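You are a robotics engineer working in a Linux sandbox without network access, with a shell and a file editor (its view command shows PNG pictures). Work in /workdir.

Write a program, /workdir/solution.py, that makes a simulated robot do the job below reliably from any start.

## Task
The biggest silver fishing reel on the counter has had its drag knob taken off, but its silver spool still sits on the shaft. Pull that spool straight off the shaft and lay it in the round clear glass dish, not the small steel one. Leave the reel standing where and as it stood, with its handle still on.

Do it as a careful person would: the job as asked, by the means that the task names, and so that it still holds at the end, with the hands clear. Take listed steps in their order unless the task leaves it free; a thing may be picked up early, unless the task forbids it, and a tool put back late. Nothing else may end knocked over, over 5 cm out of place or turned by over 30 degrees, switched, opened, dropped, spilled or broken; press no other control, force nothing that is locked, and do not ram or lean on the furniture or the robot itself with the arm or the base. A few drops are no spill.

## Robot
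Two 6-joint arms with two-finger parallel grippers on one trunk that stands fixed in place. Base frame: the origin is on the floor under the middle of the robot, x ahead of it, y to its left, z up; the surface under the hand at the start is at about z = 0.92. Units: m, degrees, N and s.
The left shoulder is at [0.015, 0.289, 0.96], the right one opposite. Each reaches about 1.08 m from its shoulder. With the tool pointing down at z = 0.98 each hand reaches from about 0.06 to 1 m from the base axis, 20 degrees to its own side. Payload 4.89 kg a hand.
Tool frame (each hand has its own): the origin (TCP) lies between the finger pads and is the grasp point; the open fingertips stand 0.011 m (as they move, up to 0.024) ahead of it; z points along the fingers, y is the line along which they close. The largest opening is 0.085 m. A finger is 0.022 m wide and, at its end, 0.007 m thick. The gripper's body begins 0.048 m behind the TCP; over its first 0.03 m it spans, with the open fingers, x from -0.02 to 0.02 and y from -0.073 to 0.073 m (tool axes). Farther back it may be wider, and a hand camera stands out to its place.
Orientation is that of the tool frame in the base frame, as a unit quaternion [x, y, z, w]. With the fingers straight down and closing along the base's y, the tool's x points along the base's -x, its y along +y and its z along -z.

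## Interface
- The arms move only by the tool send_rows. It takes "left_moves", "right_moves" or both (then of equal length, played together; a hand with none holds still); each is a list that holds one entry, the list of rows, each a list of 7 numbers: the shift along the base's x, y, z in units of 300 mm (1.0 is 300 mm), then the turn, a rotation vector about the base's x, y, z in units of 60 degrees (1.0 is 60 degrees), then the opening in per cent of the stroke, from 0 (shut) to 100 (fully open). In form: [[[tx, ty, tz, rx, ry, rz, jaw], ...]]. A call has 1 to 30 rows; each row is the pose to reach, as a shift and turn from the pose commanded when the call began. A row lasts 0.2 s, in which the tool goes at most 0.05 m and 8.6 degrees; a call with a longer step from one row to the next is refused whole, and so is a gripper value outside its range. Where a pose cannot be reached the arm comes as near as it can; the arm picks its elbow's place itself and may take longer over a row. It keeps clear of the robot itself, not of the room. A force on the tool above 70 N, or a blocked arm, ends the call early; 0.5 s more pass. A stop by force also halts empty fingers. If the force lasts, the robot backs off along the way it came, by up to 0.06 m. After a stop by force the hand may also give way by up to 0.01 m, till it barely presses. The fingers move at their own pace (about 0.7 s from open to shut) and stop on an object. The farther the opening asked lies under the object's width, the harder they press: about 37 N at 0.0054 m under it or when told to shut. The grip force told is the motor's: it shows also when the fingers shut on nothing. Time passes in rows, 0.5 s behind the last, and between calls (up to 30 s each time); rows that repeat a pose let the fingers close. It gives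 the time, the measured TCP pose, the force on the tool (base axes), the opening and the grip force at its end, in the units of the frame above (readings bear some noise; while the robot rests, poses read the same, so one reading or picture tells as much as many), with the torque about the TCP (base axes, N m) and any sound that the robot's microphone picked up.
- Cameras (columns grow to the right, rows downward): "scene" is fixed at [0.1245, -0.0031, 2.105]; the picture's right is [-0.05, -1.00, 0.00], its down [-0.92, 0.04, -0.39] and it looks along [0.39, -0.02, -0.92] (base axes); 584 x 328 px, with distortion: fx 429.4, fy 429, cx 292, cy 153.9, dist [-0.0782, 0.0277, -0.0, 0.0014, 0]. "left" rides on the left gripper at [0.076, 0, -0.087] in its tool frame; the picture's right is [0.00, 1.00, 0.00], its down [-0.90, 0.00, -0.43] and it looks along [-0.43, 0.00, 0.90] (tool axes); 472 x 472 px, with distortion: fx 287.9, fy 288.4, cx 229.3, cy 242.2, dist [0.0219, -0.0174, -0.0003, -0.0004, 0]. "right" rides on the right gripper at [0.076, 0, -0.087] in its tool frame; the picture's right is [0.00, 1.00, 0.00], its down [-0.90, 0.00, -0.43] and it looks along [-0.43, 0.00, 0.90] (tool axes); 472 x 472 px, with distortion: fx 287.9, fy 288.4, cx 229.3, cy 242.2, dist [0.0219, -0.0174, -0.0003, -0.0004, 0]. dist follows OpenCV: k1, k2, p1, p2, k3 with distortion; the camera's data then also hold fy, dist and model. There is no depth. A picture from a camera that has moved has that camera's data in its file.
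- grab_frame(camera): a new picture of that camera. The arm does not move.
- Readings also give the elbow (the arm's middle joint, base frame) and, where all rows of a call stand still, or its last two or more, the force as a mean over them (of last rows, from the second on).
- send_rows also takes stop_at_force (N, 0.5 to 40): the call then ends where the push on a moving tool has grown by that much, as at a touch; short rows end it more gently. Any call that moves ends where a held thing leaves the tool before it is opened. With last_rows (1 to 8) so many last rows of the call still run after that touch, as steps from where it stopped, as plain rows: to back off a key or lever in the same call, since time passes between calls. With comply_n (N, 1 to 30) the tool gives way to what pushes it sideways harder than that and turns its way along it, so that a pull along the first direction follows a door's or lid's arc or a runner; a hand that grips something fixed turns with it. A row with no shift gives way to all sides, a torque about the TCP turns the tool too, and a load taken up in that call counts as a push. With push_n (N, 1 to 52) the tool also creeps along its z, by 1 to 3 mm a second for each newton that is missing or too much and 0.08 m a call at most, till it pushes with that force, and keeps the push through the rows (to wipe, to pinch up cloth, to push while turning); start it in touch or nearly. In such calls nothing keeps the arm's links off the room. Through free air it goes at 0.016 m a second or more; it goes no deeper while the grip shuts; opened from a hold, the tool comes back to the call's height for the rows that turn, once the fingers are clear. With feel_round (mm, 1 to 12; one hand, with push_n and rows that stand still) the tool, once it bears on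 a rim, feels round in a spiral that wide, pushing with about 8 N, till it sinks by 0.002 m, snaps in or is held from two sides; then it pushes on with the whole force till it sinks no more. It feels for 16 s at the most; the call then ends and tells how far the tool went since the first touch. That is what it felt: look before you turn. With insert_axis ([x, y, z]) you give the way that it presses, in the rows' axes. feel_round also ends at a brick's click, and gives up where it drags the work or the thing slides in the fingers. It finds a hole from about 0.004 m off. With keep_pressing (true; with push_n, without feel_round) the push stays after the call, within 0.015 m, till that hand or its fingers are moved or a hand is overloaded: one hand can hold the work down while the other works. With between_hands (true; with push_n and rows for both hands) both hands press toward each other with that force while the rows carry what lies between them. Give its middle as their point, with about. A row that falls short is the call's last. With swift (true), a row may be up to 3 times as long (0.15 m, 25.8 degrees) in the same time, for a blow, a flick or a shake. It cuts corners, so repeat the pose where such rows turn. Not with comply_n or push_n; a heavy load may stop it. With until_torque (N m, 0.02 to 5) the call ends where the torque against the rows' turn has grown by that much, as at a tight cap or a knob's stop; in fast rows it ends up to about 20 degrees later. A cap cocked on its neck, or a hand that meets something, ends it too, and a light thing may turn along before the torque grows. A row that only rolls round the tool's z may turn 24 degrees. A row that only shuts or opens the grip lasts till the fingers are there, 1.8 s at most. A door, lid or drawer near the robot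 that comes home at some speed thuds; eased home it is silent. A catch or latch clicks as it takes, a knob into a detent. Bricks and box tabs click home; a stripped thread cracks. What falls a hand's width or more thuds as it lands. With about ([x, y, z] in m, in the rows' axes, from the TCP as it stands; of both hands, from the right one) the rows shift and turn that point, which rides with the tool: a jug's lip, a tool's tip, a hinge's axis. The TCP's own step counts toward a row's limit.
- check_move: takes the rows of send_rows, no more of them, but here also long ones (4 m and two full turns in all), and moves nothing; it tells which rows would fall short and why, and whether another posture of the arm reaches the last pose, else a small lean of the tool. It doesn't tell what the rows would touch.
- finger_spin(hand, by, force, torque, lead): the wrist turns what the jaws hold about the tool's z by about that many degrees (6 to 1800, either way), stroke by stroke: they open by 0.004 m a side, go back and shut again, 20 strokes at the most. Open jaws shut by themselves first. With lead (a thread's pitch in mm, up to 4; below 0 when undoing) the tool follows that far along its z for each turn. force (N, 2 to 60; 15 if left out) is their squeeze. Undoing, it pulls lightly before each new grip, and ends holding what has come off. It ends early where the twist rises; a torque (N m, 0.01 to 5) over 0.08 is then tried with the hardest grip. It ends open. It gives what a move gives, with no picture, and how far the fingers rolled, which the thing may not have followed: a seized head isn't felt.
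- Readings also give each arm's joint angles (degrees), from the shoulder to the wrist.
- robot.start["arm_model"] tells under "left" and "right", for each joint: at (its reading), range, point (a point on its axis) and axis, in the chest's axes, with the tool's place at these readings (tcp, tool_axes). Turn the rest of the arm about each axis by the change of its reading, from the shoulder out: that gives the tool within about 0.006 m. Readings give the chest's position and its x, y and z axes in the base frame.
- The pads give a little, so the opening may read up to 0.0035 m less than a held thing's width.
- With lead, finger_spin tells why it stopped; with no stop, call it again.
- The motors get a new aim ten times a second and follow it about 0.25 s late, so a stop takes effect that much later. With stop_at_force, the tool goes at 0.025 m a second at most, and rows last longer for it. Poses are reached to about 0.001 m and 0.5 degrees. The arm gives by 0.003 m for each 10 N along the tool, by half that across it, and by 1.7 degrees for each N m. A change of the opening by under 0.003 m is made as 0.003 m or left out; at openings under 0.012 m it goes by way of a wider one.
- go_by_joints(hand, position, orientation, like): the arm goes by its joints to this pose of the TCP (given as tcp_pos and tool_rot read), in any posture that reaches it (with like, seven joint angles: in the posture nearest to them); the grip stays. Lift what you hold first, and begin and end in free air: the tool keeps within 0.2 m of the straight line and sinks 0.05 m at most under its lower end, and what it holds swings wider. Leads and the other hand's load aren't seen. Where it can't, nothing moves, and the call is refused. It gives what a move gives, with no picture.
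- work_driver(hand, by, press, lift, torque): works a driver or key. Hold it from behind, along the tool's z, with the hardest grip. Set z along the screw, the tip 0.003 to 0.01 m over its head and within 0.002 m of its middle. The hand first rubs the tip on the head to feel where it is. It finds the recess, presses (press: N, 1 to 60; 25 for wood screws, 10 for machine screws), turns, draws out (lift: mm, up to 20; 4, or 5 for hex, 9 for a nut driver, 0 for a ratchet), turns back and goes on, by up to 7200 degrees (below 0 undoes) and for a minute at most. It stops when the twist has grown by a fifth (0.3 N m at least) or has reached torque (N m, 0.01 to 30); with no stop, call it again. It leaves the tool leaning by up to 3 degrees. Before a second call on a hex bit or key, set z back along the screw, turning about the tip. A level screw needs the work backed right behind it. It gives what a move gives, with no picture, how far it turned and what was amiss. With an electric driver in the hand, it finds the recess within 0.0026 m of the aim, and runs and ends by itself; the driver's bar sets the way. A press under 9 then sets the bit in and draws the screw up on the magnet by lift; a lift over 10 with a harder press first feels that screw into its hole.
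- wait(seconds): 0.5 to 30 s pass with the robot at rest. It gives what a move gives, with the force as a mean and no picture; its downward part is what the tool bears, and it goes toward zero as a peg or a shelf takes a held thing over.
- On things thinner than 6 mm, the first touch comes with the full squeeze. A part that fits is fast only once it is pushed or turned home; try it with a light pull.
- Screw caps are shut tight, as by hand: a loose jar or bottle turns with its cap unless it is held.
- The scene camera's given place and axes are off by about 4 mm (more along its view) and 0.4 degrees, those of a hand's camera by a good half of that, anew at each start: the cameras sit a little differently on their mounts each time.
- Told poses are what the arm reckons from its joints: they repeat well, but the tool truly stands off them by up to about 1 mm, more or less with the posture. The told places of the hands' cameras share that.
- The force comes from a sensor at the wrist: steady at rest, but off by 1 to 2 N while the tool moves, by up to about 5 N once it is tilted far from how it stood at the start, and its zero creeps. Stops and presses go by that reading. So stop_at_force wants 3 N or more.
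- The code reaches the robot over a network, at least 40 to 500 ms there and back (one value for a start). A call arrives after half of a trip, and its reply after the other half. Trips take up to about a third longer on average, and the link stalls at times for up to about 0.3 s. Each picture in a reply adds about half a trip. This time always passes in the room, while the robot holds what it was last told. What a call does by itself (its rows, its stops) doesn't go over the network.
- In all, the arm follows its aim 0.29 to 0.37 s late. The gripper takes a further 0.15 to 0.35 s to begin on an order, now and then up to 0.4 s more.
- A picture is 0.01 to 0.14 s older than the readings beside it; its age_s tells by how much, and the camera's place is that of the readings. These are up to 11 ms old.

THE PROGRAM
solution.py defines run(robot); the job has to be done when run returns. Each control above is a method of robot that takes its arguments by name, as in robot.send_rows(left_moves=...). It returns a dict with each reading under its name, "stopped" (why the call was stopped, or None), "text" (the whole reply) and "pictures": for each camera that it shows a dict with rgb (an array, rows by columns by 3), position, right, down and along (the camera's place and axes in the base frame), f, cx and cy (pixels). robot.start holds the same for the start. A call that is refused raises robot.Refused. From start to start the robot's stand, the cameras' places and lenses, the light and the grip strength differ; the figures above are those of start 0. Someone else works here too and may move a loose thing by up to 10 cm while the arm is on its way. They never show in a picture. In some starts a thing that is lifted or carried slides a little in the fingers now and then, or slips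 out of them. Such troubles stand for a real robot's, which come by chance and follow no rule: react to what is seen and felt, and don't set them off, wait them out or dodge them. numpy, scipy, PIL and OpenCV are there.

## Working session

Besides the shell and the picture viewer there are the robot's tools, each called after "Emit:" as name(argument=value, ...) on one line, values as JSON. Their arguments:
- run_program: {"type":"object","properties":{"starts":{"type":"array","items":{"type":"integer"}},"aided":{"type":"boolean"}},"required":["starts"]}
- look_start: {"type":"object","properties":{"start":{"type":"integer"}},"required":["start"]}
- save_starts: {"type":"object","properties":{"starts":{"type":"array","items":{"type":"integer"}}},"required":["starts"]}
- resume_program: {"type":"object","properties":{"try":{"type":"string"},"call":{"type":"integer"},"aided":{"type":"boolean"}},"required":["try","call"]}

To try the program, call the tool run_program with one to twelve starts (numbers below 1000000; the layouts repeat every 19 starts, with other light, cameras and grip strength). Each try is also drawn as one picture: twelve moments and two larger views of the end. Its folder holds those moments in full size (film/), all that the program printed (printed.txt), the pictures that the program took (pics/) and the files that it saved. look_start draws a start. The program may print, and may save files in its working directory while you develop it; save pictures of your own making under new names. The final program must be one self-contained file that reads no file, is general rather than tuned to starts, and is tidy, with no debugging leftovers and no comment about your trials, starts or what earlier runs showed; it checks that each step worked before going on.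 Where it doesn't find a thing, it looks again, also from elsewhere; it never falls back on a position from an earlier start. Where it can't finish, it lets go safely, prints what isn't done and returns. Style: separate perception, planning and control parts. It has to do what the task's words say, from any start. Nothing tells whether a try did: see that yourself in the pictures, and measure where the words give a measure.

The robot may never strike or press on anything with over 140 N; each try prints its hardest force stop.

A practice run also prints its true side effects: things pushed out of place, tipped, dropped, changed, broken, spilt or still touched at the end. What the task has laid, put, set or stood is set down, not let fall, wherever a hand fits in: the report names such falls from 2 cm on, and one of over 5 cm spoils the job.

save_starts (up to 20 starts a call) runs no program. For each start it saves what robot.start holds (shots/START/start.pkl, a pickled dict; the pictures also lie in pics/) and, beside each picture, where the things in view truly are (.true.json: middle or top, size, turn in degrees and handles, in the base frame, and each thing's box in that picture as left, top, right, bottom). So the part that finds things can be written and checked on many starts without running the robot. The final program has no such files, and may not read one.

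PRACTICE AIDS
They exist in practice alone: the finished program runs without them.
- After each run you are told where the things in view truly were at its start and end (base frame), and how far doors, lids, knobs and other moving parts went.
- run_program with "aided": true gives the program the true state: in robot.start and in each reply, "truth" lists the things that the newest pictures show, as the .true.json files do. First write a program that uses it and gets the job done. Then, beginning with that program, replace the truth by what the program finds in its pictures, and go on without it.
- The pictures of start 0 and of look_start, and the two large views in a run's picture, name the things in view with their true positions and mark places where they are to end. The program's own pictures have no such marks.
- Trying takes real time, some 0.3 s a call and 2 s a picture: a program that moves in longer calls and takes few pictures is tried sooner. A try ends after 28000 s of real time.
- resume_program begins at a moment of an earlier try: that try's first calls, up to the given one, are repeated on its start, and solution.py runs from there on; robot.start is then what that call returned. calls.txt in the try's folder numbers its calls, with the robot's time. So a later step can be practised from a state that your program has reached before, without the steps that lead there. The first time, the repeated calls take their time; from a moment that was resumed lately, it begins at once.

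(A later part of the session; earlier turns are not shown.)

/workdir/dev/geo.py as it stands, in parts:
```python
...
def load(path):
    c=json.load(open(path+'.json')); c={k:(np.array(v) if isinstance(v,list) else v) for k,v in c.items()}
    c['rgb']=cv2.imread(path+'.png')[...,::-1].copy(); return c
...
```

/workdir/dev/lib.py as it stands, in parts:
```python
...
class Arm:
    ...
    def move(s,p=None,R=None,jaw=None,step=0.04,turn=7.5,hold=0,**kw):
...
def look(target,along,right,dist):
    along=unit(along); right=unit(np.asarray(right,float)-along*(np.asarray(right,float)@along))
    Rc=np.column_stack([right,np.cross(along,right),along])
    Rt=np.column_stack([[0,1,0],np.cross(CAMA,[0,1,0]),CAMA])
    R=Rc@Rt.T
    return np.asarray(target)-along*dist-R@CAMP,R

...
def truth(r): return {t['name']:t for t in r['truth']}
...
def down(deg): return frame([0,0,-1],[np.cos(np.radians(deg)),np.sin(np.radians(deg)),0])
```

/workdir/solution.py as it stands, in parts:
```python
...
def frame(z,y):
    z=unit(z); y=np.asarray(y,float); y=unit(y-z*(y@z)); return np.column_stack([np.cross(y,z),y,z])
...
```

Emit:
run_program(starts=[0], aided=true)

```text
start 0: the program ran to its end; ended at 26 s after 17 calls; force stops 0; side effects: none; picture: runs/006_start0/film.png
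truly, at the start (base frame, m): big reel middle [0.646, 0.025, 0.988], turned -90.0 degrees; big reel bail middle [0.67, 0.031, 1.039], turned to -0.0 degrees (shut 0.0, open 140.0); glass parts dish middle [0.555, -0.133, 0.93], turned -90.0 degrees; big reel spool middle [0.688, 0.025, 1.033], turned -90.0 degrees; big reel rotor middle [0.688, 0.025, 1.007], turned to -4.5 degrees (shut 0.0, open 360.0); big reel drag knob middle [0.565, 0.3, 0.929], turned -90.0 degrees; big reel handle middle [0.712, 0.048, 0.964], turned 180.0 degrees; big reel screw cap middle [0.682, 0.007, 0.957], turned -1.0 degrees; big reel handle grip middle [0.74, 0.103, 0.97], turned to 1.5 degrees (shut 0.0, open 360.0); steel washer dish middle [0.68, -0.4, 0.927], turned -90.0 degrees
truly, at the end (base frame, m): big reel middle [0.646, 0.025, 0.988], turned -90.0 degrees; big reel spool middle [0.688, 0.025, 1.033], turned -86.0 degrees; big reel bail middle [0.67, 0.031, 1.039], turned to -0.0 degrees (shut 0.0, open 140.0); big reel rotor middle [0.688, 0.025, 1.007], turned to -4.3 degrees (shut 0.0, open 360.0); big reel screw cap middle [0.683, 0.007, 0.957], turned 0.0 degrees; big reel anti-reverse switch middle [0.714, 0.022, 0.967], turned to 0.0 degrees (shut 0.0, open 50.0); big reel handle middle [0.712, 0.048, 0.964], turned 180.0 degrees; big reel handle grip middle [0.74, 0.103, 0.97], turned to 1.5 degrees (shut 0.0, open 360.0); glass parts dish middle [0.555, -0.133, 0.93], turned -90.0 degrees; twisted tissue middle [0.903, -0.071, 0.928]; small reel bail middle [0.977, -0.035, 1.01], turned to -0.0 degrees (shut 0.0, open 140.0); crumpled tissue middle [0.88, 0.106, 0.928]; small reel drag knob middle [0.991, -0.02, 1.022], turned -129.0 degrees; small reel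 spool middle [0.993, -0.033, 1.004], turned -129.0 degrees; small reel rotor middle [0.994, -0.045, 0.986], turned to -1.1 degrees (shut 0.0, open 360.0); small reel middle [0.966, -0.04, 0.96], turned -129.0 degrees
truly, parts that move: big reel bail turns from 0 (shut) to 140 (open) degrees: -0 at the start, -0 to -0 on the way, -0 at the end; big reel rotor turns from 0 (shut) to 360 (open) degrees: -4.5 at the start, -4.5 to -4.3 on the way, -4.3 at the end; big reel handle grip turns from 0 (shut) to 360 (open) degrees: 1.5 at the start, 1.5 to 1.5 on the way, 1.5 at the end; small reel bail turns from 0 (shut) to 140 (open) degrees: -0 at the start, -0 to -0 on the way, -0 at the end; small reel rotor turns from 0 (shut) to 360 (open) degrees: -1.1 at the start, -1.1 to -1.1 on the way, -1.1 at the end; big reel anti-reverse switch turns from 0 (shut) to 50 (open) degrees: 0 at the start, 0 to 0 on the way, 0 at the end
   truth [('big reel', [0.646, 0.025, 0.988], -90.0, 0), ('big reel spool', [0.688, 0.025, 1.033], -86.0, 0)]
[0.52 0.02 1.2 ]
   truth [('big reel', [0.646, 0.025, 0.988], -90.0, 0), ('big reel spool', [0.688, 0.025, 1.033], -86.0, 0)]
   truth [('big reel', [0.646, 0.025, 0.988], -90.0, 0), ('big reel spool', [0.688, 0.025, 1.033], -86.0, 0)]
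short right [0.0002 0.0012 0.0109] ['time: 22.7', "right hand out of reach, approached as far as the arm can: row 4 (row 4: the arm can't take that pose from this posture; short by 0.003 m and 3.0 degrees)", "right joints allow a turn about the tool's z of: [300.0, -170.0]"]
   truth [('big reel', [0.646, 0.025, 0.988], -90.0, 0), ('big reel spool', [0.688, 0.025, 1.033], -86.0, 0)]
short right [-0.0001  0.1004  0.0001] ['time: 23.7', "right hand out of reach, approached as far as the arm can: row 1 (row 1: the arm can't take that pose from this posture; short by 0.034 m and 0.0 degrees)", "right joints allow a turn about the tool's z of: [340.0, -180.0]"]
   truth [('big reel', [0.646, 0.025, 0.988], -90.0, 0), ('big reel spool', [0.688, 0.025, 1.033], -86.0, 0)]
```

```bash
cd /workdir; d=$(ls -d runs/* | tail -1); python3 -c "
from PIL import Image
import glob
fs=[f for f in sorted(glob.glob('$d/pics/*right.png')) if '000_' not in f]; print(fs)
im=Image.new('RGB',(1280,1280))
for i,f in enumerate(fs): im.paste(Image.open(f).crop((150,160,310,320)).resize((640,640),Image.BICUBIC),(640*(i%2),640*(i//2)))
im.save('/tmp/a.png')"
```

```text
['runs/006_start0/pics/013_right.png', 'runs/006_start0/pics/015_right.png', 'runs/006_start0/pics/017_right.png', 'runs/006_start0/pics/021_right.png']
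```

View /tmp/a.png

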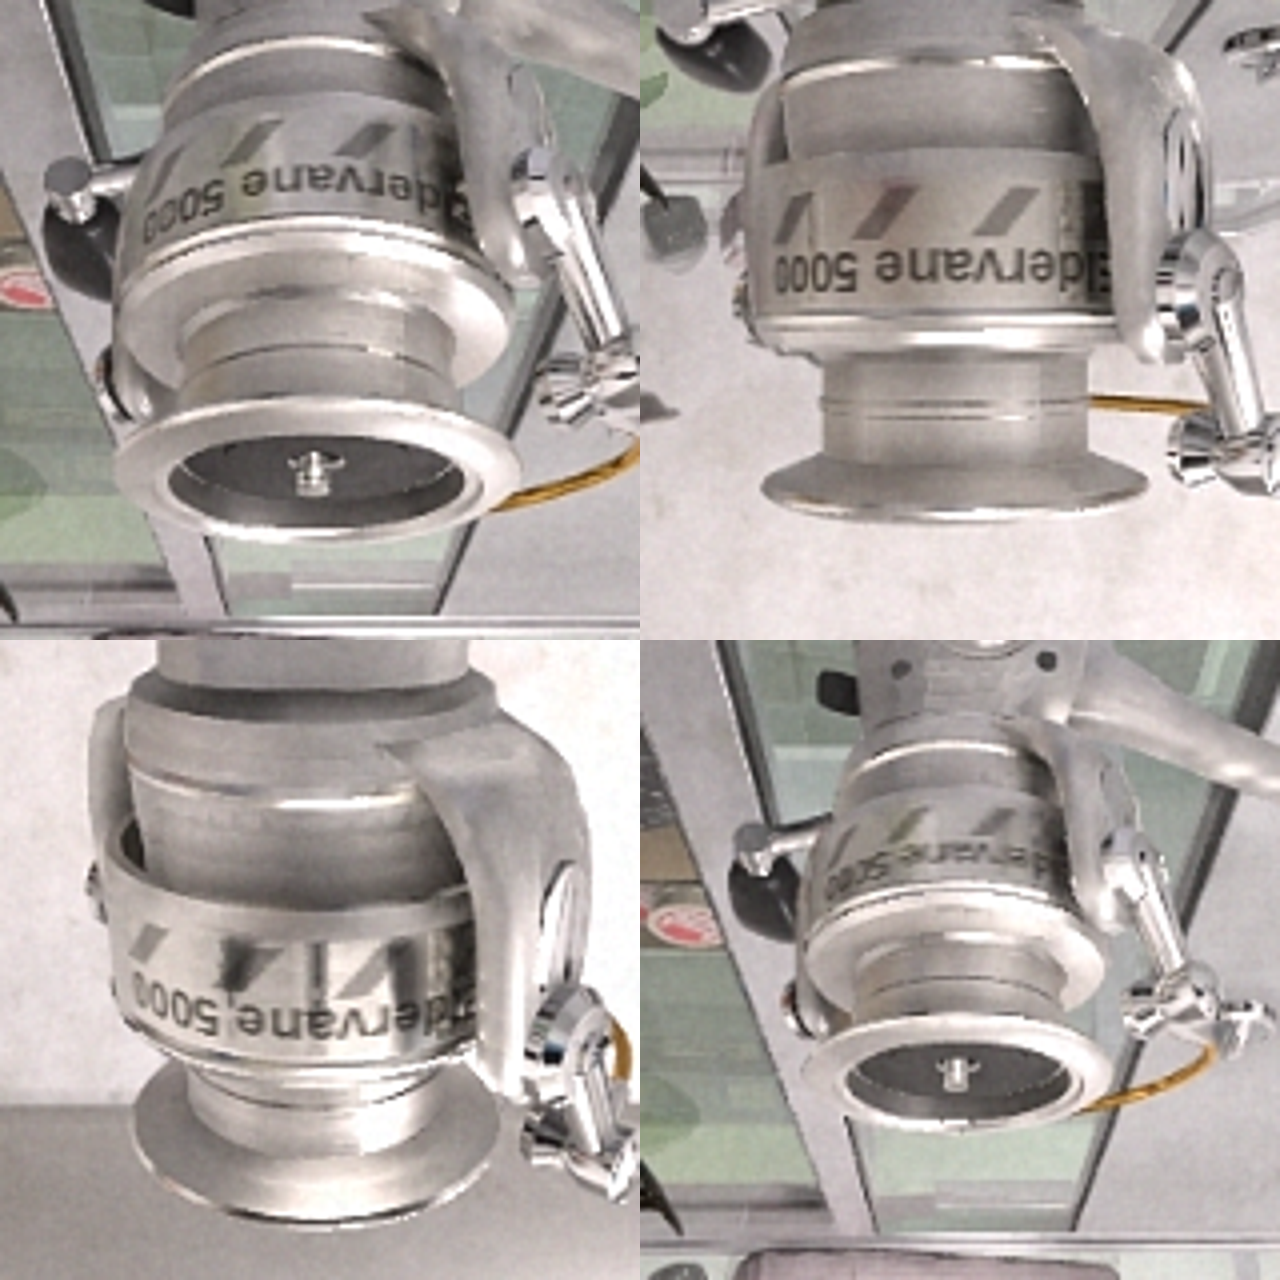

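```bash
cd /workdir; mkdir -p src
cat > src/1_head.py <<'EOF'
"""Pull the spool off the big fishing reel and lay it in the glass dish.

Perception finds things in the cameras' pictures, planning turns them into hand poses,
control moves the arms, and the job at the end ties the three together.
Lengths are in metres and angles in radians, in the robot's base frame.
"""
from dataclasses import dataclass

import cv2
import numpy as np
from scipy.optimize import least_squares, minimize
from scipy.spatial.transform import Rotation

UP = np.array([0.0, 0.0, 1.0])
COUNTER_Z = 0.92
COUNTER_AREA = (0.30, 1.00, -0.70, 0.70)        # x from, x to, y from, y to

# The spool's outline, as (depth under its top face, radius): lip, waist and skirt.
SPOOL_PROFILE = np.array([(0.0, 0.026), (0.0015, 0.0276), (0.005, 0.0193), (0.0205, 0.0193),
                          (0.024, 0.029), (0.047, 0.0287)])
SPOOL_HEIGHT = 0.047
SPOOL_RADIUS = 0.029
RECESS_RADIUS = 0.0188                          # the dark hollow that the drag knob has left
BAIL_RADIUS = 0.050
BAIL_DEPTH = 0.011                              # under the top face of the seated spool
DISH_RADIUS = 0.064
DISH_RIM_Z = COUNTER_Z + 0.020
DISH_FLOOR_Z = COUNTER_Z + 0.004
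FULL_OPENING = 0.085


def unit(vector):
    return np.asarray(vector, float) / np.linalg.norm(vector)


def heading(angle):
    """The level unit vector at this angle from the base's x."""
    return np.stack([np.cos(angle), np.sin(angle), np.zeros_like(angle, float)], -1)


def bearing(vector):
    return np.arctan2(vector[1], vector[0])


def wrap(angle):
    return (angle + np.pi) % (2 * np.pi) - np.pi


def level_distance(a, b):
    return np.linalg.norm((np.asarray(a) - b)[..., :2], axis=-1)


def spokes(axis, count):
    """Evenly spread unit vectors at right angles to an axis."""
    first = unit(np.cross(axis, np.eye(3)[np.argmin(np.abs(axis))]))
    angles = np.arange(count)[:, None] * 2 * np.pi / count
    return np.cos(angles) * first + np.sin(angles) * np.cross(axis, first)


@dataclass
class Pose:
    """A hand's TCP and its tool axes (the matrix's columns)."""
    position: np.ndarray
    axes: np.ndarray

    def to_base(self, points):
        return self.position + np.asarray(points) @ self.axes.T

    def to_tool(self, points):
        return (np.asarray(points) - self.position) @ self.axes

    def shifted(self, shift):
        return Pose(self.position + shift, self.axes)


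@dataclass
class Spool:
    """The middle of the spool's top face, and the way that face looks."""
    top: np.ndarray
    axis: np.ndarray

    @property
    def middle(self):
        return self.top - self.axis * SPOOL_HEIGHT / 2

    def outline(self, count=16):
        """Points round the spool's two ends."""
        rim = SPOOL_RADIUS * spokes(self.axis, count)
        return np.vstack([self.top + rim, self.top - self.axis * SPOOL_HEIGHT + rim])


def hand_boxes(opening):
    """The gripper as boxes (low corner, high corner) in the tool frame."""
    inner = opening / 2
    tip = 0.024 - 0.013 * (opening / FULL_OPENING) ** 2.5
    boxes = [((-0.032, -0.045, -0.13), (0.032, 0.045, -0.048))]
    for side in (-1, 1):
        for half_width, y_from, y_to, z_from, z_to in (
                (0.011, inner, inner + 0.008, tip - 0.038, tip),
                (0.014, inner, inner + 0.022, tip - 0.055, tip - 0.030),
                (0.018, min(inner, 0.03), min(inner + 0.036, 0.073), -0.078, tip - 0.048)):
            low, high = sorted((side * y_from, side * y_to))
            boxes.append(((-half_width, low, z_from), (half_width, high, z_to)))
    return np.array(boxes)


def box_points(box, count=2):
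    """A grid of points through a box; with two a side, its corners."""
    return np.stack(np.meshgrid(*np.linspace(*box, count).T), -1).reshape(-1, 3)

EOF
cat > src/2_perception.py <<'EOF'

# ------------------------------------------------------------------------------ perception

class View:
    """One picture with its camera, and which of its pixels show the room."""

    def __init__(self, picture, hand=None, opening=FULL_OPENING):
        self.position = np.array(picture["position"], float)
        self.axes = np.column_stack([picture["right"], picture["down"], picture["along"]])
        self.focal = np.array([picture["f"], picture.get("fy", picture["f"])], float)
        self.centre = np.array([picture["cx"], picture["cy"]], float)
        self.distortion = np.array(picture.get("dist", np.zeros(5)), float)
        self.colour = np.log(np.asarray(picture["rgb"], np.float32)[..., :3] + 16)
        self.grey = self.colour.mean(2)
        self.clear = np.ones(self.grey.shape, np.float32)
        if hand is not None:
            for box in hand_boxes(opening):
                self.hide(hand.to_base(box_points(box)))

    def hide(self, points):
        """Leave out the pixels that a convex thing with these corners covers."""
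        local = (points - self.position) @ self.axes
        pixels = local[:, :2] / np.maximum(local[:, 2:], 0.004) * self.focal + self.centre
        hull = cv2.convexHull(np.round(pixels).astype(np.int32))
        cv2.fillConvexPoly(self.clear, hull, 0)
        cv2.polylines(self.clear, [hull], True, 0, 9)

    def project(self, points):
        """Pixels of points; those outside the field of view land far off the picture."""
        local = (points - self.position) @ self.axes
        depth = np.maximum(local[..., 2], 1e-3)
        x, y = local[..., 0] / depth, local[..., 1] / depth
        r2 = np.minimum(x * x + y * y, 2.0)
        k1, k2, p1, p2, k3 = self.distortion
        radial = 1 + r2 * (k1 + r2 * (k2 + r2 * k3))
        bent = np.stack([x * radial + 2 * p1 * x * y + p2 * (r2 + 2 * x * x),
                         y * radial + 2 * p2 * x * y + p1 * (r2 + 2 * y * y)], -1)
        return np.where(r2[..., None] < 2.0, bent * self.focal + self.centre, -1000.0)

    @staticmethod
    def read(image, pixels):
        """An image's values at these pixels, zero outside it."""
        grid = pixels.reshape(-1, pixels.shape[-2], 2).astype(np.float32)
        values = cv2.remap(image, grid, None, cv2.INTER_LINEAR)
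        return values.reshape(pixels.shape[:-1] + image.shape[2:])


def level_grid(area, cell, z):
    xs = np.arange(area[0], area[1], cell)
    ys = np.arange(area[2], area[3], cell)
    return np.stack(np.meshgrid(xs, ys, [z], indexing="ij"), -1)[:, :, 0]


def area_round(point, reach):
    return point[0] - reach, point[0] + reach, point[1] - reach, point[1] + reach


def ring_kernel(inner, outer, cell, sector=0, sectors=1):
    """A kernel that averages a level grid over a ring, or over one sector of it."""
    steps = np.arange(-int(outer / cell), int(outer / cell) + 1) * cell
    x, y = np.meshgrid(steps, steps, indexing="ij")
    ring = (np.hypot(x, y) >= inner) & (np.hypot(x, y) <= outer)
    ring &= np.floor(np.arctan2(y, x) / (2 * np.pi) * sectors) % sectors == sector
    return (ring / ring.sum()).astype(np.float32)


def average(image, kernel):
    return cv2.filter2D(image, -1, kernel, borderType=cv2.BORDER_CONSTANT)


def find_open_spool(views, area, heights):
    """The top of an upright spool with no drag knob: a dark disc in a bright ring.

    The size of the pattern is that of the big reel's spool, so smaller reels do not match.
    """
    cell = 0.002
    disc, ring = ring_kernel(0.005, 0.016, cell), ring_kernel(0.021, 0.0265, cell)
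    best_score, best_top = 0.5, None
    for z in heights:
        grid = level_grid(area, cell, z)
        total, count = np.zeros(grid.shape[:2]), np.zeros(grid.shape[:2])
        for view in views:
            pixels = view.project(grid)
            grey = view.read(view.grey, pixels)
            seen = average(view.read(view.clear, pixels), ring) > 0.9
            dark, bright = average(grey, disc), average(grey, ring)
            spread = (average(grey ** 2, disc) - dark ** 2 + average(grey ** 2, ring) - bright ** 2) / 2
            step = (bright - dark) / 2
            total += seen * step / np.sqrt(step ** 2 + np.maximum(spread, 0) + 0.2 ** 2)
            count += seen
        score = total / np.maximum(count, min(len(views), 1.25))
        if score.max() > best_score:
            best_score, best_top = score.max(), grid[np.unravel_index(score.argmax(), score.shape)]
    return None if best_top is None else Spool(best_top, UP)


def recess_edge(view, spool):
    """Pixels where the dark recess gives way to the bright lip, near where the spool should be."""
    radii = np.arange(0.011, 0.0262, 0.0002)
    pixels = view.project(spool.top + spokes(spool.axis, 48)[:, None] * radii[:, None])
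    grey = np.exp(view.read(view.grey, pixels))
    dark, bright = np.median(grey[:, radii < 0.014]), np.median(grey[:, radii > 0.022])
    if bright < 1.35 * dark:
        return np.empty((0, 2))
    lit = grey > dark + 0.45 * (bright - dark)
    first = lit.argmax(1)
    good = (first > 0) & (view.read(view.clear, pixels)[np.arange(len(first)), first] > 0.99)
    return pixels[good, first[good]]


def fit_recess(views, spool, max_tilt=0.02):
    """The spool's pose from the edge of its recess in close views of one hand camera.

    The camera's small error on its mount is solved for along with it.
    Gives None where the pictures do not show such an edge there.
    """
    across = spokes(spool.axis, 4)[:2]
    prior = np.array([0.05] * 3 + [max_tilt] * 2 + [0.0005] + [0.0015] * 3 + [0.003] * 3)

    def posed(values):
        return Spool(spool.top + values[:3], unit(spool.axis + values[3:5] @ across))

    def misses(values, sights):
        fitted, turn = posed(values), Rotation.from_rotvec(values[9:]).as_matrix()
        found = []
        for view, rays in sights:
            eye, rays = view.position + view.axes @ values[6:9], rays @ (view.axes @ turn).T
            hits = eye + rays * ((fitted.top - eye) @ fitted.axis / (rays @ fitted.axis))[:, None]
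            found.append(np.linalg.norm(hits - fitted.top, axis=1) - RECESS_RADIUS - values[5])
        return np.concatenate(found)

    values = np.zeros(len(prior))
    for _ in range(3):
        sights = []
        for view in views:
            edge = recess_edge(view, posed(values))
            if len(edge) >= 24:
                matrix = np.vstack([np.column_stack([np.diag(view.focal), view.centre]), UP])
                flat = cv2.undistortPoints(edge[:, None], matrix, view.distortion)[:, 0]
                sights.append((view, np.column_stack([flat, np.ones(len(flat))])))
        if len(sights) < max(1, len(views) - 1):
            return None
        values = least_squares(lambda v: np.concatenate([misses(v, sights) / 0.0006, v / prior]),
                               values, loss="soft_l1", x_scale=prior).x
    return posed(values) if np.median(np.abs(misses(values, sights))) < 0.0008 else None


def find_bail(views, spool):
    """The bearing, from the spool's axis, of the middle of the golden bail wire."""
    angles = np.radians(np.arange(0, 360, 3))
    radii = BAIL_RADIUS + np.arange(-0.006, 0.0061, 0.0005)
    points = spool.top - BAIL_DEPTH * UP + heading(angles)[:, None] * radii[:, None]
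    total, count = np.zeros(len(angles)), np.zeros(len(angles))
    for view in views:
        pixels = view.project(points)
        colour = view.read(view.colour, pixels)
        gold = colour[..., 0] - colour[..., 2]
        seen = view.read(view.clear, pixels).min(1) > 0.99
        total += seen * (gold.max(1) - np.median(gold, 1) > 0.25)
        count += seen
    wire = (total - 0.4 * count) / np.maximum(count, 1)
    arcs = np.abs(wrap(angles[:, None] - angles)) < np.radians(57)
    score = arcs @ wire / arcs.sum(1)
    if score.max() < 0.2:
        return None
    return bearing(heading(angles[score > score.max() - 0.03]).sum(0))


def find_dish(views, area):
    """The middle of the glass dish's rim: a disc that is bluer than what lies round it."""
    cell, sectors = 0.002, 12
    grid = level_grid(area, cell, DISH_RIM_Z)
    total, count = (np.zeros((sectors,) + grid.shape[:2], np.float32) for _ in range(2))
    for view in views:
        pixels = view.project(grid)
        clear = view.read(view.clear, pixels)
        blue = view.read(view.colour[..., 2] - view.colour[..., 1], pixels)
        for sector in range(sectors):
            inside = ring_kernel(DISH_RADIUS - 0.011, DISH_RADIUS - 0.001, cell, sector, sectors)
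            outside = ring_kernel(DISH_RADIUS + 0.001, DISH_RADIUS + 0.011, cell, sector, sectors)
            seen = np.minimum(average(clear, inside), average(clear, outside)) > 0.98
            step = average(blue, inside) - average(blue, outside)
            total[sector] += seen * np.tanh(step / 0.05)
            count[sector] += seen
    rim = total / np.maximum(count, 1)
    shown = (count > 0).sum(0)
    score = np.sign(rim) * np.sqrt(np.abs(rim))
    score = score.sum(0) / np.maximum(shown, sectors / 2)
    DEBUG['dish'] = score, grid
    if score.max() < 0.55:
        return None
    return grid[np.unravel_index(score.argmax(), score.shape)]

DEBUG = {}
EOF
cat > dev/ev.py <<'EOF'
import sys,glob,pickle,time,types
import numpy as np
np.set_printoptions(precision=4,suppress=True,linewidth=160)
src=''.join(open(f).read() for f in sorted(glob.glob('/workdir/src/[1-3]_*.py')))
exec(src,globals())
CA=unit([-0.43,0,0.90]); RT=np.column_stack([[0,1,0],np.cross(CA,[0,1,0]),CA])
def mk(pic,cam,op=0.085):
    if cam=='scene': return View(pic)
    R=np.column_stack([pic['right'],pic['down'],pic['along']])@RT.T
    return View(pic,Pose(np.array(pic['position'])-R@[0.076,0,-0.087],R),op)
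def logs(pat='/workdir/runs/00[45]_*'):
    for d in sorted(glob.glob(pat)):
        yield d.split('/')[-1],pickle.load(open(d+'/log.pkl','rb'))
def tr(log,name):
    for e in log:
        if name in e[3]: return np.array(e[3][name]['centre'])
EOF
cat > dev/t1.py <<'EOF'
exec(open('/workdir/dev/ev.py').read())
for name,log in logs():
    S=tr(log,'big reel spool'); S[2]=1.056; D=tr(log,'glass parts dish')
    V=[mk(e[2],e[1],{'hover':0.065,'down':0.065,'shut':0.057}.get(e[0],0.085)) for e in log[:8]]
    t=time.time(); s=find_open_spool(V[:2],COUNTER_AREA,np.arange(1.0,1.13,0.01)); t=time.time()-t
    s2=find_open_spool(V[3:5],area_round(s.top,0.13),np.arange(1.03,1.08,0.004))
    f=fit_recess(V[3:6],s2); f2=fit_recess(V[4:5],s2)
    t2=time.time(); d=find_dish(V[:2],COUNTER_AREA); t2=time.time()-t2; sc,g=DEBUG['dish']
    print(name,'%.1f'%t,(s.top-S)*1e3,(s2.top-S)*1e3,np.round((f.top-S)*1e3,1),np.round((f2.top-S)*1e3,1),'bail %.0f'%np.degrees(find_bail(V[3:5],f)),'dish',(d-D)[:2]*1e3,'%.2f %.2f %.1f'%(sc.max(),sc[level_distance(g,D)>0.03].max(),t2))
v=V[5]; im=np.array(log[5][2]['rgb']).copy(); im[v.clear<.5,0]=255
v=V[4]; im2=np.array(log[4][2]['rgb']).copy(); im2[v.clear<.5,0]=255
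v=V[7]; im3=np.array(log[7][2]['rgb']).copy(); im3[v.clear<.5,0]=255
cv2.imwrite('/tmp/a.png',np.hstack([im,im2,im3])[...,::-1])
EOF
python3 dev/t1.py
```

```text
004_start0 2.4 [ 2.  3. -6.] [ 0.  1. -2.] [0.8 1.1 7.6] [-12.2  -5.8  27.2] bail 128 dish [-1.  1.] 0.90 0.61 1.8
004_start1 2.2 [-2. -5.  4.] [ 2. -1.  2.] [ 1.2 -0.2  0.3] [-2.  -3.5 11.1] bail 123 dish [ 3. -1.] 0.89 0.62 1.6
004_start2 2.4 [-4. -5.  4.] [ 0. -1.  2.] [ 0.8 -0.4 -1.1] [-4.4 -5.3 12.6] bail 124 dish [-1.  1.] 0.88 0.73 1.6
004_start3 2.7 [ 0.  1. -6.] [ 0. -1. -2.] [-0.5 -0.9  5. ] [-9.4 -6.6 19.2] bail 128 dish [-3. -1.] 0.91 0.62 1.8
004_start4 2.2 [-6. -3.  4.] [ 0. -1. -2.] [ 0.5 -0.8  5.5] [-6.7 -5.4 13.3] bail 130 dish [-1.  1.] 0.89 0.68 1.6
004_start5 2.4 [ 2.  3. -6.] [ 0.  1. -2.] [ 0.3  1.4 -1.5] [-4.4 -1.1 10.6] bail 123 dish [1. 1.] 0.88 0.68 1.3
005_start10 2.4 [-4. -5.  4.] [ 0. -1. -2.] [ 1.7 -0.3  2. ] [-19.5 -14.7  47.9] bail 129 dish [-1. -1.] 0.90 0.59 1.2
005_start11 1.9 [ 2.  3. -6.] [ 0.  1. -2.] [-0.4  0.3 -2.6] [-7.6 -0.7  9.4] bail 122 dish [-1.  1.] 0.84 0.65 1.3Traceback (most recent call last):
  File "/workdir/dev/t1.py", line 9, in <module>
    print(name,'%.1f'%t,(s.top-S)*1e3,(s2.top-S)*1e3,np.round((f.top-S)*1e3,1),np.round((f2.top-S)*1e3,1),'bail %.0f'%np.degrees(find_bail(V[3:5],f)),'dish',(d-D)[:2]*1e3,'%.2f %.2f %.1f'%(sc.max(),sc[level_distance(g,D)>0.03].max(),t2))
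                                                                                         ^^^^^^
AttributeError: 'NoneType' object has no attribute 'top'
```

View /tmp/a.png

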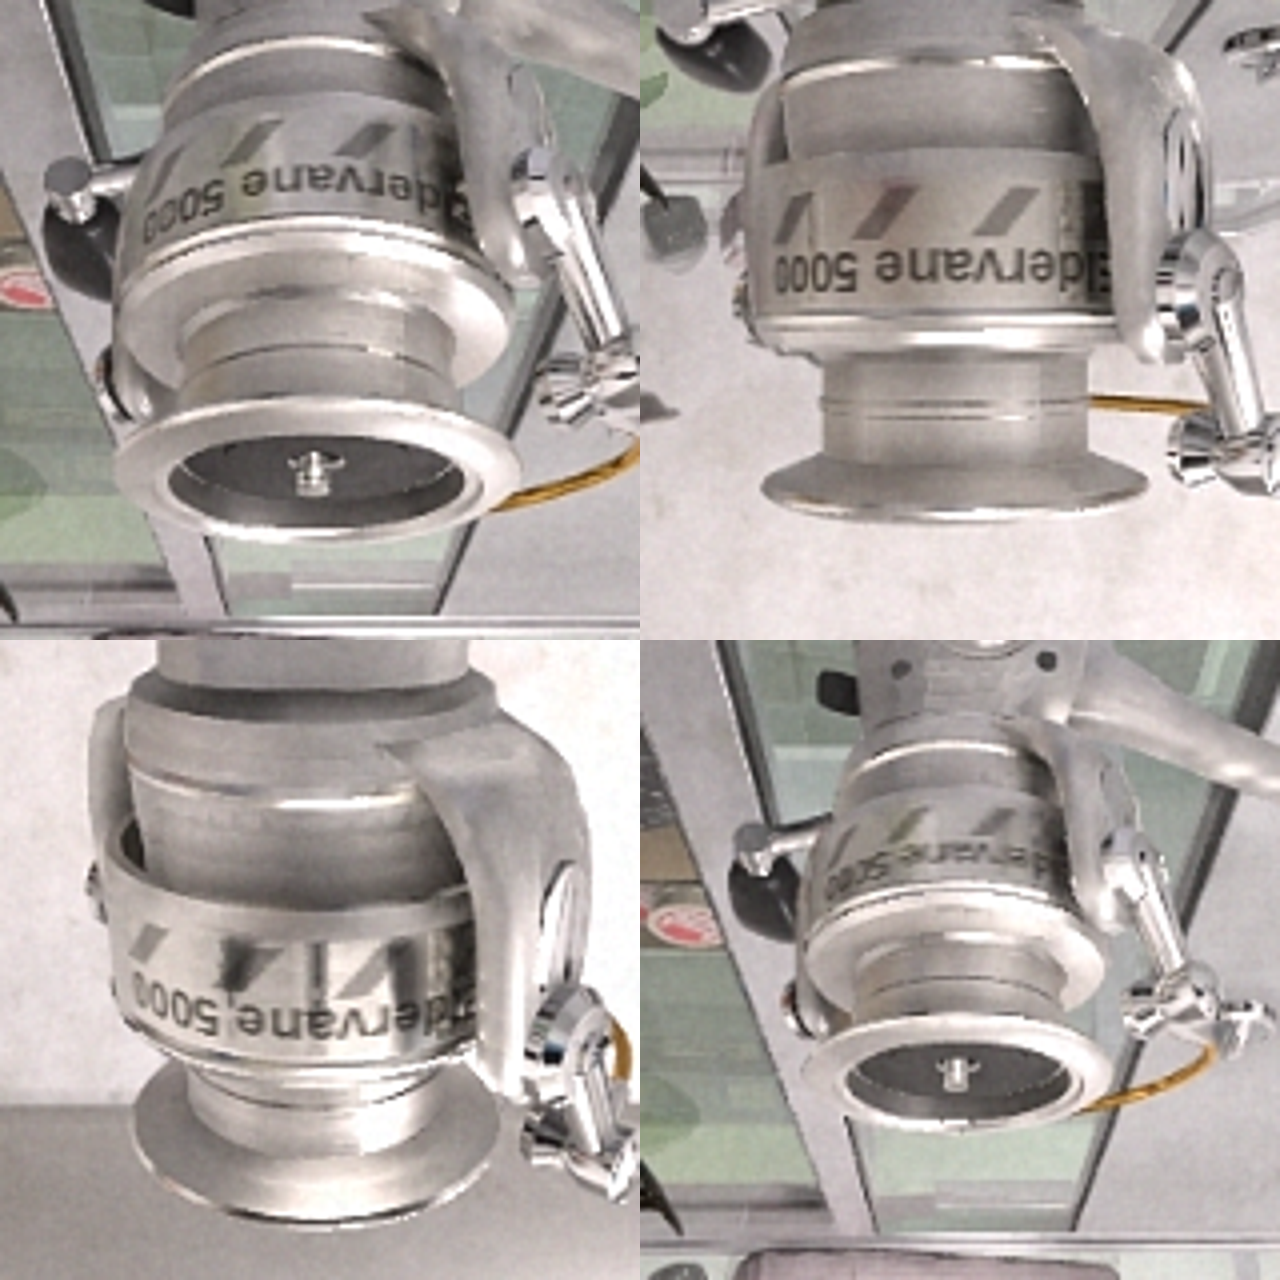

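```bash
cd /workdir; cat > dev/t2.py <<'EOF'
exec(open('/workdir/dev/ev.py').read())
tiles=[]
for name,log in list(logs())[:12]:
    S=tr(log,'big reel spool'); S[2]=1.056
    row=[]
    for i in (3,4,6):
        e=log[i]; v=mk(e[2],e[1],{'hover':0.065,'down':0.065,'shut':0.057}.get(e[0],0.085))
        r=unit(v.axes[:,0]); d=np.cross(r,UP); d*=np.sign(d@v.axes[:,1])
        a=np.linspace(-.036,.036,240); g=S+a[None,:,None]*r+a[:,None,None]*d
        t=v.read(np.array(e[2]['rgb']),v.project(g)).copy()
        t[v.read(v.clear,v.project(g))<.5,0]=120
        for rad in (0.0188,0.0276):
            for k in range(24): cv2.circle(t,(int(120+rad/.0003*np.cos(k*np.pi/12)),int(120+rad/.0003*np.sin(k*np.pi/12))),1,(255,0,0),-1)
        row.append(t)
    tiles.append(np.hstack(row))
cv2.imwrite('/tmp/a.png',np.hstack([np.vstack(tiles[:5]),np.vstack(tiles[6:11])])[...,::-1])
EOF
python3 dev/t2.py
```

```text
(no output)
```

View /tmp/a.png

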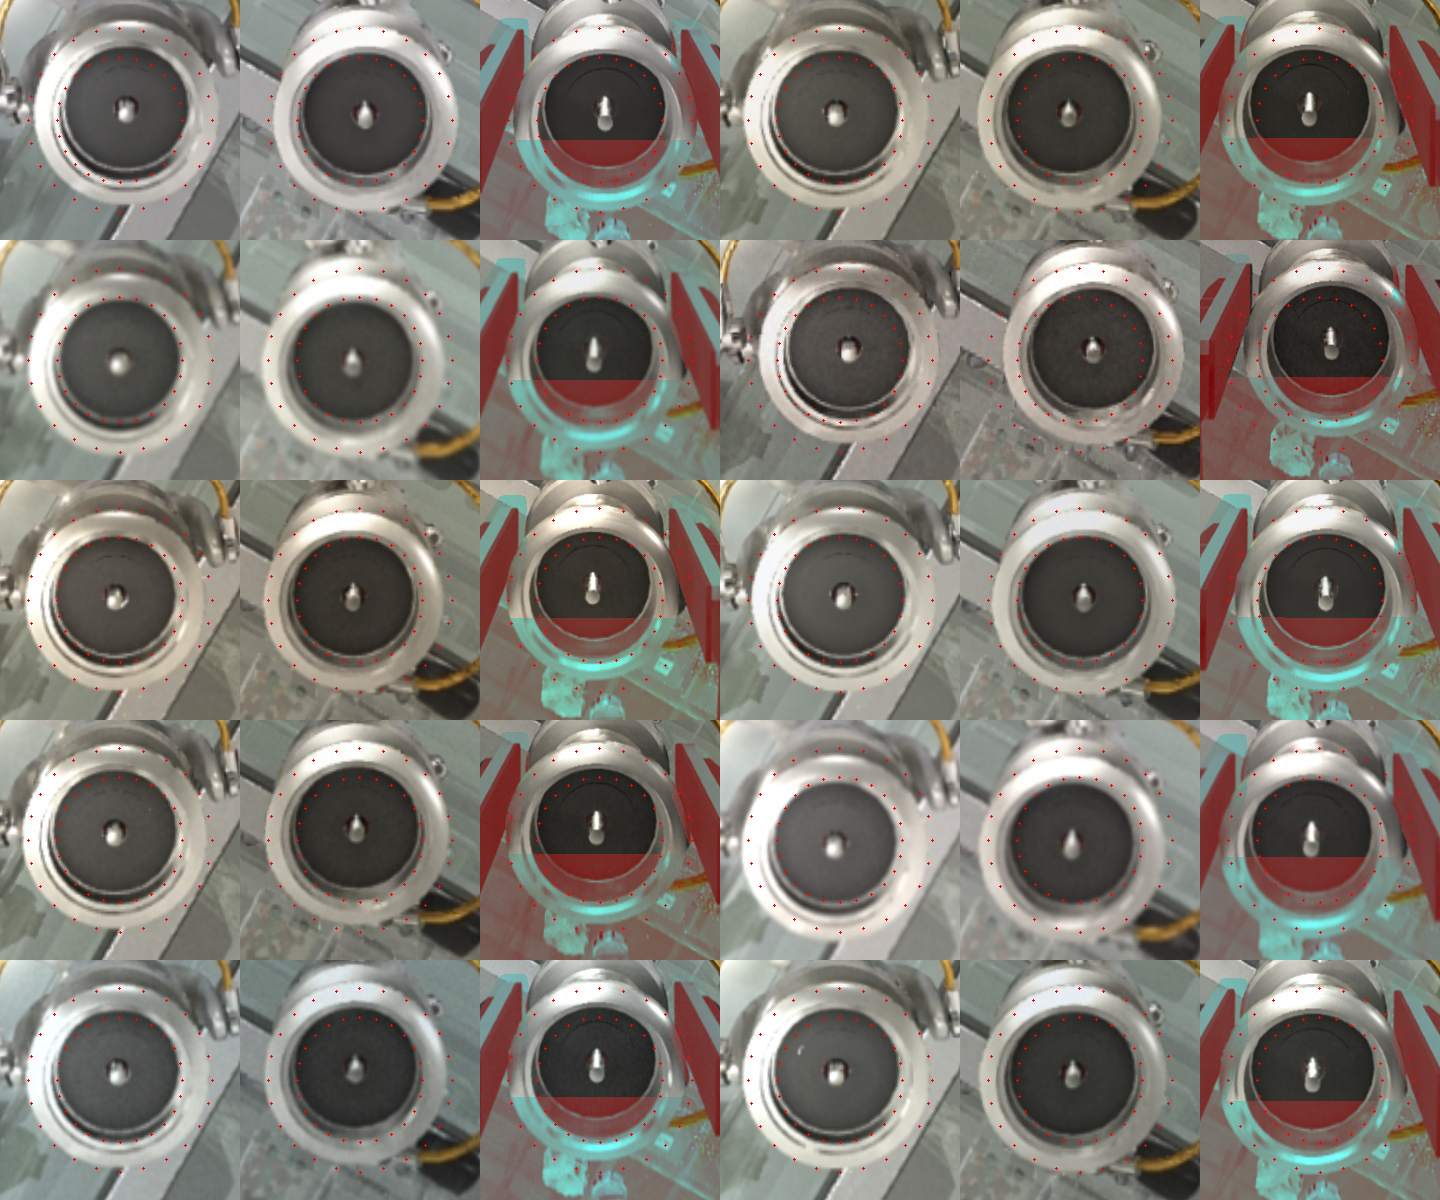

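```bash
cd /workdir; python3 - <<'EOF'
s=open('src/1_head.py').read()
s=s.replace("boxes = [((-0.032, -0.045, -0.13), (0.032, 0.045, -0.048))]","boxes = [((-0.018, -0.045, -0.078), (0.018, 0.045, -0.052))]")
s=s.replace("RECESS_RADIUS = 0.0188                          # the dark hollow that the drag knob has left\n",
"# The dark hollow that the drag knob has left: (depth, radius) of its mouth and of its floor.\nRECESS = np.array([(0.001, 0.0190), (0.008, 0.0185)])\n")
open('src/1_head.py','w').write(s)
s=open('src/2_perception.py').read()
a=s.index('def recess_edge'); b=s.index('def find_bail')
s=s[:a]+'''def recess_edge(view, spool):
    """Rays, in the camera's axes, to where the dark floor of the spool's recess ends."""
    radii = np.arange(0.008, 0.0262, 0.0002)
    middle = spool.top - spool.axis * RECESS[:, 0].mean()
    pixels = view.project(middle + spokes(spool.axis, 48)[:, None] * radii[:, None])
    grey = np.exp(view.read(view.grey, pixels))
    dark, bright = np.median(grey[:, radii < 0.013]), np.median(grey[:, radii > 0.022])
    if bright < 1.35 * dark:
        return np.empty((0, 3))
    lit = (grey > dark + 0.13 * (bright - dark)) & (radii > 0.011)
    slope = np.gradient(cv2.GaussianBlur(grey, (0, 0), 1.5, sigmaY=0.1), axis=1)
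    crest = (slope >= np.roll(slope, -1, 1)) & (np.cumsum(lit, 1) > 0)
    first = crest.argmax(1)
    rows = np.arange(len(first))
    good = (radii[first] > 0.012) & (view.read(view.clear, pixels)[rows, first] > 0.99)
    return view.rays(pixels[rows, first][good])


def fit_recess(views, spool, tilt_doubt=0.01):
    """The spool's pose from the edge of its recess in close views of one hand camera.

    The camera's small error on its mount is solved for along with it.
    Gives None where the pictures do not show such an edge there.
    """
    across = spokes(spool.axis, 4)[:2]
    doubt = np.array([0.05] * 3 + [tilt_doubt] * 2 + [0.0015] * 3 + [0.003] * 3)

    def posed(values):
        return Spool(spool.top + values[:3], unit(spool.axis + values[3:5] @ across))

    def misses(values, sights):
        """In pixels, how far each ray passes from the floor's edge or the mouth that hides it."""
        fitted, turn = posed(values), Rotation.from_rotvec(values[8:]).as_matrix()
        found = []
        for view, rays in sights:
            eye, rays = view.position + view.axes @ values[5:8], rays @ (view.axes @ turn).T
            outside = []
            for depth, radius in RECESS:
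                middle = fitted.top - depth * fitted.axis
                ranges = (middle - eye) @ fitted.axis / (rays @ fitted.axis)
                hits = eye + rays * ranges[:, None]
                outside.append((np.linalg.norm(hits - middle, axis=1) - radius) / ranges)
            found.append(np.maximum(*outside) * view.focal[0])
        return np.concatenate(found)

    def errors(values, sights):
        off = misses(values, sights)
        return np.concatenate([0.5 * off / np.sqrt(1 + np.abs(off)), values / doubt])

    values = np.zeros(len(doubt))
    for _ in range(3):
        sights = [(view, recess_edge(view, posed(values))) for view in views]
        sights = [(view, rays) for view, rays in sights if len(rays) >= 24]
        if len(sights) < max(1, len(views) - 1):
            return None
        values = least_squares(errors, values, x_scale=doubt, args=(sights,)).x
    DEBUG['miss'] = np.median(np.abs(misses(values, sights))), values, (errors(values, sights) ** 2).sum()
    return posed(values) if np.median(np.abs(misses(values, sights))) < 1.0 else None


'''+s[b:]
s=s.replace('''    @staticmethod
    def read(''','''    def rays(self, pixels):
        """Rays through these pixels, in the camera's axes."""
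        if not len(pixels):
            return np.empty((0, 3))
        matrix = np.vstack([np.column_stack([np.diag(self.focal), self.centre]), UP])
        flat = cv2.undistortPoints(pixels[:, None], matrix, self.distortion)[:, 0]
        return np.column_stack([flat, np.ones(len(flat))])

    @staticmethod
    def read(''')
open('src/2_perception.py','w').write(s)
EOF
cat > dev/t3.py <<'EOF'
exec(open('/workdir/dev/ev.py').read())
data=[]
for name,log in logs():
    S=tr(log,'big reel spool'); S[2]=1.056
    V=[mk(e[2],e[1],{'hover':0.065,'down':0.065,'shut':0.057}.get(e[0],0.085)) for e in log[:8]]
    data.append((name,S,V))
def ev(sel,show=False):
    E=[];c=0
    for name,S,V in data:
        f=fit_recess([V[i] for i in sel],Spool(S+[0.002,-0.001,0.003],UP))
        if f is None: print('fail',name); continue
        E.append((f.top-S)*1e3); c+=DEBUG['miss'][2]
        if show: print(name,np.round(E[-1],1),'%.2f'%DEBUG['miss'][0],np.round(DEBUG['miss'][1][5:8]*1e3,1))
    return np.mean(E,0).round(2),np.std(E,0).round(2),round(c)
if __name__=='__main__':
  for d in (0.005,0.0065,0.008,0.0095):
    for r1,r2 in ((0.0190,0.0185),(0.0190,0.019),(0.0186,0.0186),(0.0194,0.019),(0.0186,0.0182)):
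        RECESS[:]=[(0.001,r1),(d,r2)]
        print(d,r1,r2,*ev([3,4,5,6]))
EOF
python3 dev/t3.py
```

```text
0.005 0.019 0.0185 [ 0.16 -0.31  2.44] [0.7  0.71 2.45] 474
0.005 0.019 0.019 [ 0.25 -0.07  1.51] [0.68 0.69 2.49] 312
0.005 0.0186 0.0186 [ 0.1  -0.42  2.64] [0.69 0.7  2.45] 567
0.005 0.0194 0.019 [0.31 0.04 1.15] [0.68 0.68 2.52] 226
fail 005_start12
fail 005_start15
fail 005_start6
fail 005_start7
fail 005_start9
0.005 0.0186 0.0182 [ 0.05 -0.51  2.62] [0.72 0.7  1.94] 516
0.0065 0.019 0.0185 [ 0.01 -0.54  4.27] [0.7  0.71 2.45] 701
0.0065 0.019 0.019 [ 0.12 -0.28  3.33] [0.68 0.7  2.49] 529
fail 005_start7
0.0065 0.0186 0.0186 [-0.04 -0.6   4.15] [0.71 0.65 2.06] 761
0.0065 0.0194 0.019 [ 0.18 -0.16  2.9 ] [0.69 0.71 2.5 ] 404
fail 005_start12
fail 005_start14
fail 005_start15
fail 005_start6
fail 005_start7
fail 005_start9
0.0065 0.0186 0.0182 [-0.12 -0.8   4.29] [0.72 0.72 1.92] 636
fail 005_start7
0.008 0.019 0.0185 [-0.12 -0.72  5.75] [0.71 0.64 2.06] 920
0.008 0.019 0.019 [-0.01 -0.5   5.18] [0.69 0.71 2.45] 806
fail 005_start14
fail 005_start15
fail 005_start7
fail 005_start9
0.008 0.0186 0.0186 [-0.17 -0.78  5.48] [0.68 0.67 1.8 ] 826
0.008 0.0194 0.019 [ 0.05 -0.34  4.74] [0.68 0.7  2.46] 657
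fail 004_start0
fail 005_start10
fail 005_start12
fail 005_start14
fail 005_start15
fail 005_start17
fail 005_start6
fail 005_start7
fail 005_start8
fail 005_start9
0.008 0.0186 0.0182 [-0.32 -1.21  5.75] [0.67 0.68 2.1 ] 532
fail 004_start0
fail 005_start10
fail 005_start12
fail 005_start14
fail 005_start15
fail 005_start16
fail 005_start7
fail 005_start9
0.0095 0.019 0.0185 [-0.29 -0.93  6.52] [0.63 0.73 1.54] 657
fail 005_start12
fail 005_start7
fail 005_start9
0.0095 0.019 0.019 [-0.15 -0.63  6.59] [0.72 0.64 2.15] 905
fail 004_start0
fail 004_start1
fail 004_start3
fail 004_start4
fail 005_start10
fail 005_start12
fail 005_start13
fail 005_start14
fail 005_start15
fail 005_start16
fail 005_start17
fail 005_start7
fail 005_start8
fail 005_start9
0.0095 0.0186 0.0186 [-0.36 -0.8   5.81] [0.58 0.59 1.43] 271
fail 005_start9
0.0095 0.0194 0.019 [-0.12 -0.5   6.51] [0.68 0.7  2.49] 897
fail 004_start0
fail 004_start1
fail 004_start2
fail 004_start3
fail 004_start4
fail 004_start5
fail 005_start10
fail 005_start11
fail 005_start12
fail 005_start13
fail 005_start14
fail 005_start15
fail 005_start16
fail 005_start17
fail 005_start6
fail 005_start7
fail 005_start8
fail 005_start9
0.0095 0.0186 0.0182 nan nan 0
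numpy/_core/fromnumeric.py:3860: RuntimeWarning: Mean of empty slice.
  return _methods._mean(a, axis=axis, dtype=dtype,
numpy/_core/_methods.py:144: RuntimeWarning: invalid value encountered in scalar divide
  ret = ret.dtype.type(ret / rcount)
numpy/_core/_methods.py:222: RuntimeWarning: Degrees of freedom <= 0 for slice
  ret = _var(a, axis=axis, dtype=dtype, out=out, ddof=ddof,
numpy/_core/_methods.py:180: RuntimeWarning: invalid value encountered in divide
  arrmean = um.true_divide(arrmean, div, out=arrmean,
numpy/_core/_methods.py:214: RuntimeWarning: invalid value encountered in scalar divide
  ret = ret.dtype.type(ret / rcount)
```

```bash
cd /workdir; cat > dev/t4.py <<'EOF'
__name__='x'
exec(open('/workdir/dev/t3.py').read())
from scipy.optimize import minimize
data_all=data; data=data_all[::2]
def f(p):
    RECESS[:]=[(p[0]*1e-3,p[1]*1e-3),(p[2]*1e-3,p[3]*1e-3)]
    m,s,c=ev([3,4,5,6]); return c
r=minimize(lambda p:f([1,*p]),[19.5,4.5,19.2],method='Nelder-Mead',options=dict(maxfev=45,initial_simplex=[[19.5,4.5,19.2],[19.9,4.5,19.2],[19.5,3.7,19.2],[19.5,4.5,19.6]]))
print(r.x,r.fun); f([1,*r.x]); data=data_all
print(ev([3,4,5,6],True)); print(ev([3,4,5]),ev([4]),ev([7]))
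EOF
python3 dev/t4.py 2>&1 | tail -22
```

```text
[20.3138  5.4388 19.1275] 75.0
004_start0 [0.7 1.2 1.3] 0.16 [-0.8  0.9  0.4]
004_start1 [ 1.5 -0.1 -2. ] 0.23 [ 0.8 -1.9 -0.9]
004_start2 [ 0.7 -0.1 -3.2] 0.15 [ 1.8 -1.9 -0.9]
004_start3 [-0.4 -0.5  1. ] 0.21 [0.8 0.5 0.2]
004_start4 [ 0.4 -0.6 -0.4] 0.25 [0.2 0.5 0.2]
004_start5 [ 0.5  1.3 -2.6] 0.18 [-0.3 -1.3 -0.6]
005_start10 [ 1.7 -0.3 -0.1] 0.22 [2.  1.2 0.5]
005_start11 [-0.7  0.5 -1.8] 0.24 [-2.7 -0.2 -0.1]
005_start12 [-0.1  0.5  0.2] 0.21 [-1.3 -0.7 -0.3]
005_start13 [ 0.9 -0.3  0.1] 0.24 [ 1.8 -1.8 -0.9]
005_start14 [1.  0.3 2.5] 0.16 [1.9 1.5 0.7]
005_start15 [-0.6  0.2  4.9] 0.21 [0.6 0.8 0.4]
005_start16 [-0.1  0.8  4.2] 0.18 [1.3 0.1 0.1]
005_start17 [-0.3  0.6 -0.5] 0.26 [0.6 1.  0.5]
005_start6 [0.9 0.3 0.6] 0.22 [-0.4 -0.8 -0.4]
005_start7 [ 0.6 -0.9  6.9] 0.20 [1.1 2.3 1.1]
005_start8 [0.1 1.3 2.4] 0.19 [0.3 1.1 0.5]
005_start9 [ 1.  -0.7  1.7] 0.21 [-1.6 -1.8 -0.9]
(array([0.42, 0.2 , 0.84]), array([0.67, 0.68, 2.57]), 150)
(array([0.46, 0.19, 0.81]), array([0.7 , 0.69, 2.62]), 119) (array([ 0.67, -0.33,  0.97]), array([1.92, 1.82, 2.76]), 9) (array([ 0.63, -0.05,  0.8 ]), array([1.65, 1.67, 2.69]), 11)
```

```bash
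cd /workdir; sed -i 's/RECESS = np.array(\[(0.001, 0.0190), (0.008, 0.0185)\])/RECESS = np.array([(0.001, 0.0203), (0.0054, 0.0191)])/' src/1_head.py; cat dev/lib.py > solution.py; cat >> solution.py <<'EOF'
def run(robot):
    s=np.array(truth(robot.start)['big reel spool']['centre']); u=np.array([-0.5,0.866,0])
    A=Arm(robot,'left'); W=Arm(robot,'right')
    W.move(*look(s+[0,0,0.01],[0.866,0.5,-0.25],[-0.5,0.866,0],0.27)) 
    A.move([s[0],s[1],1.125],down(120)); A.move([s[0],s[1],1.09],jaw=77,hold=2)
    def t(tag,r):
        T=truth(robot.grab_frame(camera='left')); print(tag,r['left_tcp_pos'][2],r['left_ft_force'],r['left_opening'],bool(r['stopped']),T['big reel spool']['centre'],T['big reel']['centre'],T['big reel']['tilt'],T.get('big reel rotor',{}).get('now'),T['big reel bail']['now'])
    for off in (0,0.002,-0.002):
        A.move(np.array([s[0],s[1],1.09])+u*off,hold=1)
        for z in (1.044,1.040,1.036,1.032):
            r=A.move([A.p[0],A.p[1],z],step=0.004,stop_at_force=3,hold=2); t(('off',off),r)
            if r['stopped']: break
        if off==0: robot.grab_frame(camera='right')
        A.move([A.p[0],A.p[1],1.09],step=0.01)
    for off in (0.002,-0.003):
        A.move(np.array([s[0],s[1],1.09])+u*off,hold=1); A.move([A.p[0],A.p[1],1.043],step=0.005,hold=1)
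        r=A.move(jaw=0,hold=2); t(('shut',off),r)
        r=A.move(A.p+[0,0,0.02],step=0.004,hold=2); t('lift',r)
        r=A.move(A.p-[0,0,0.02],step=0.004,hold=2,stop_at_force=4)
        r=A.move(jaw=77,hold=3); t('open',r); A.move([A.p[0],A.p[1],1.09],step=0.01)
        s=np.array(truth(robot.grab_frame(camera='left'))['big reel spool']['centre'])
EOF
```

```text
(no output)
```

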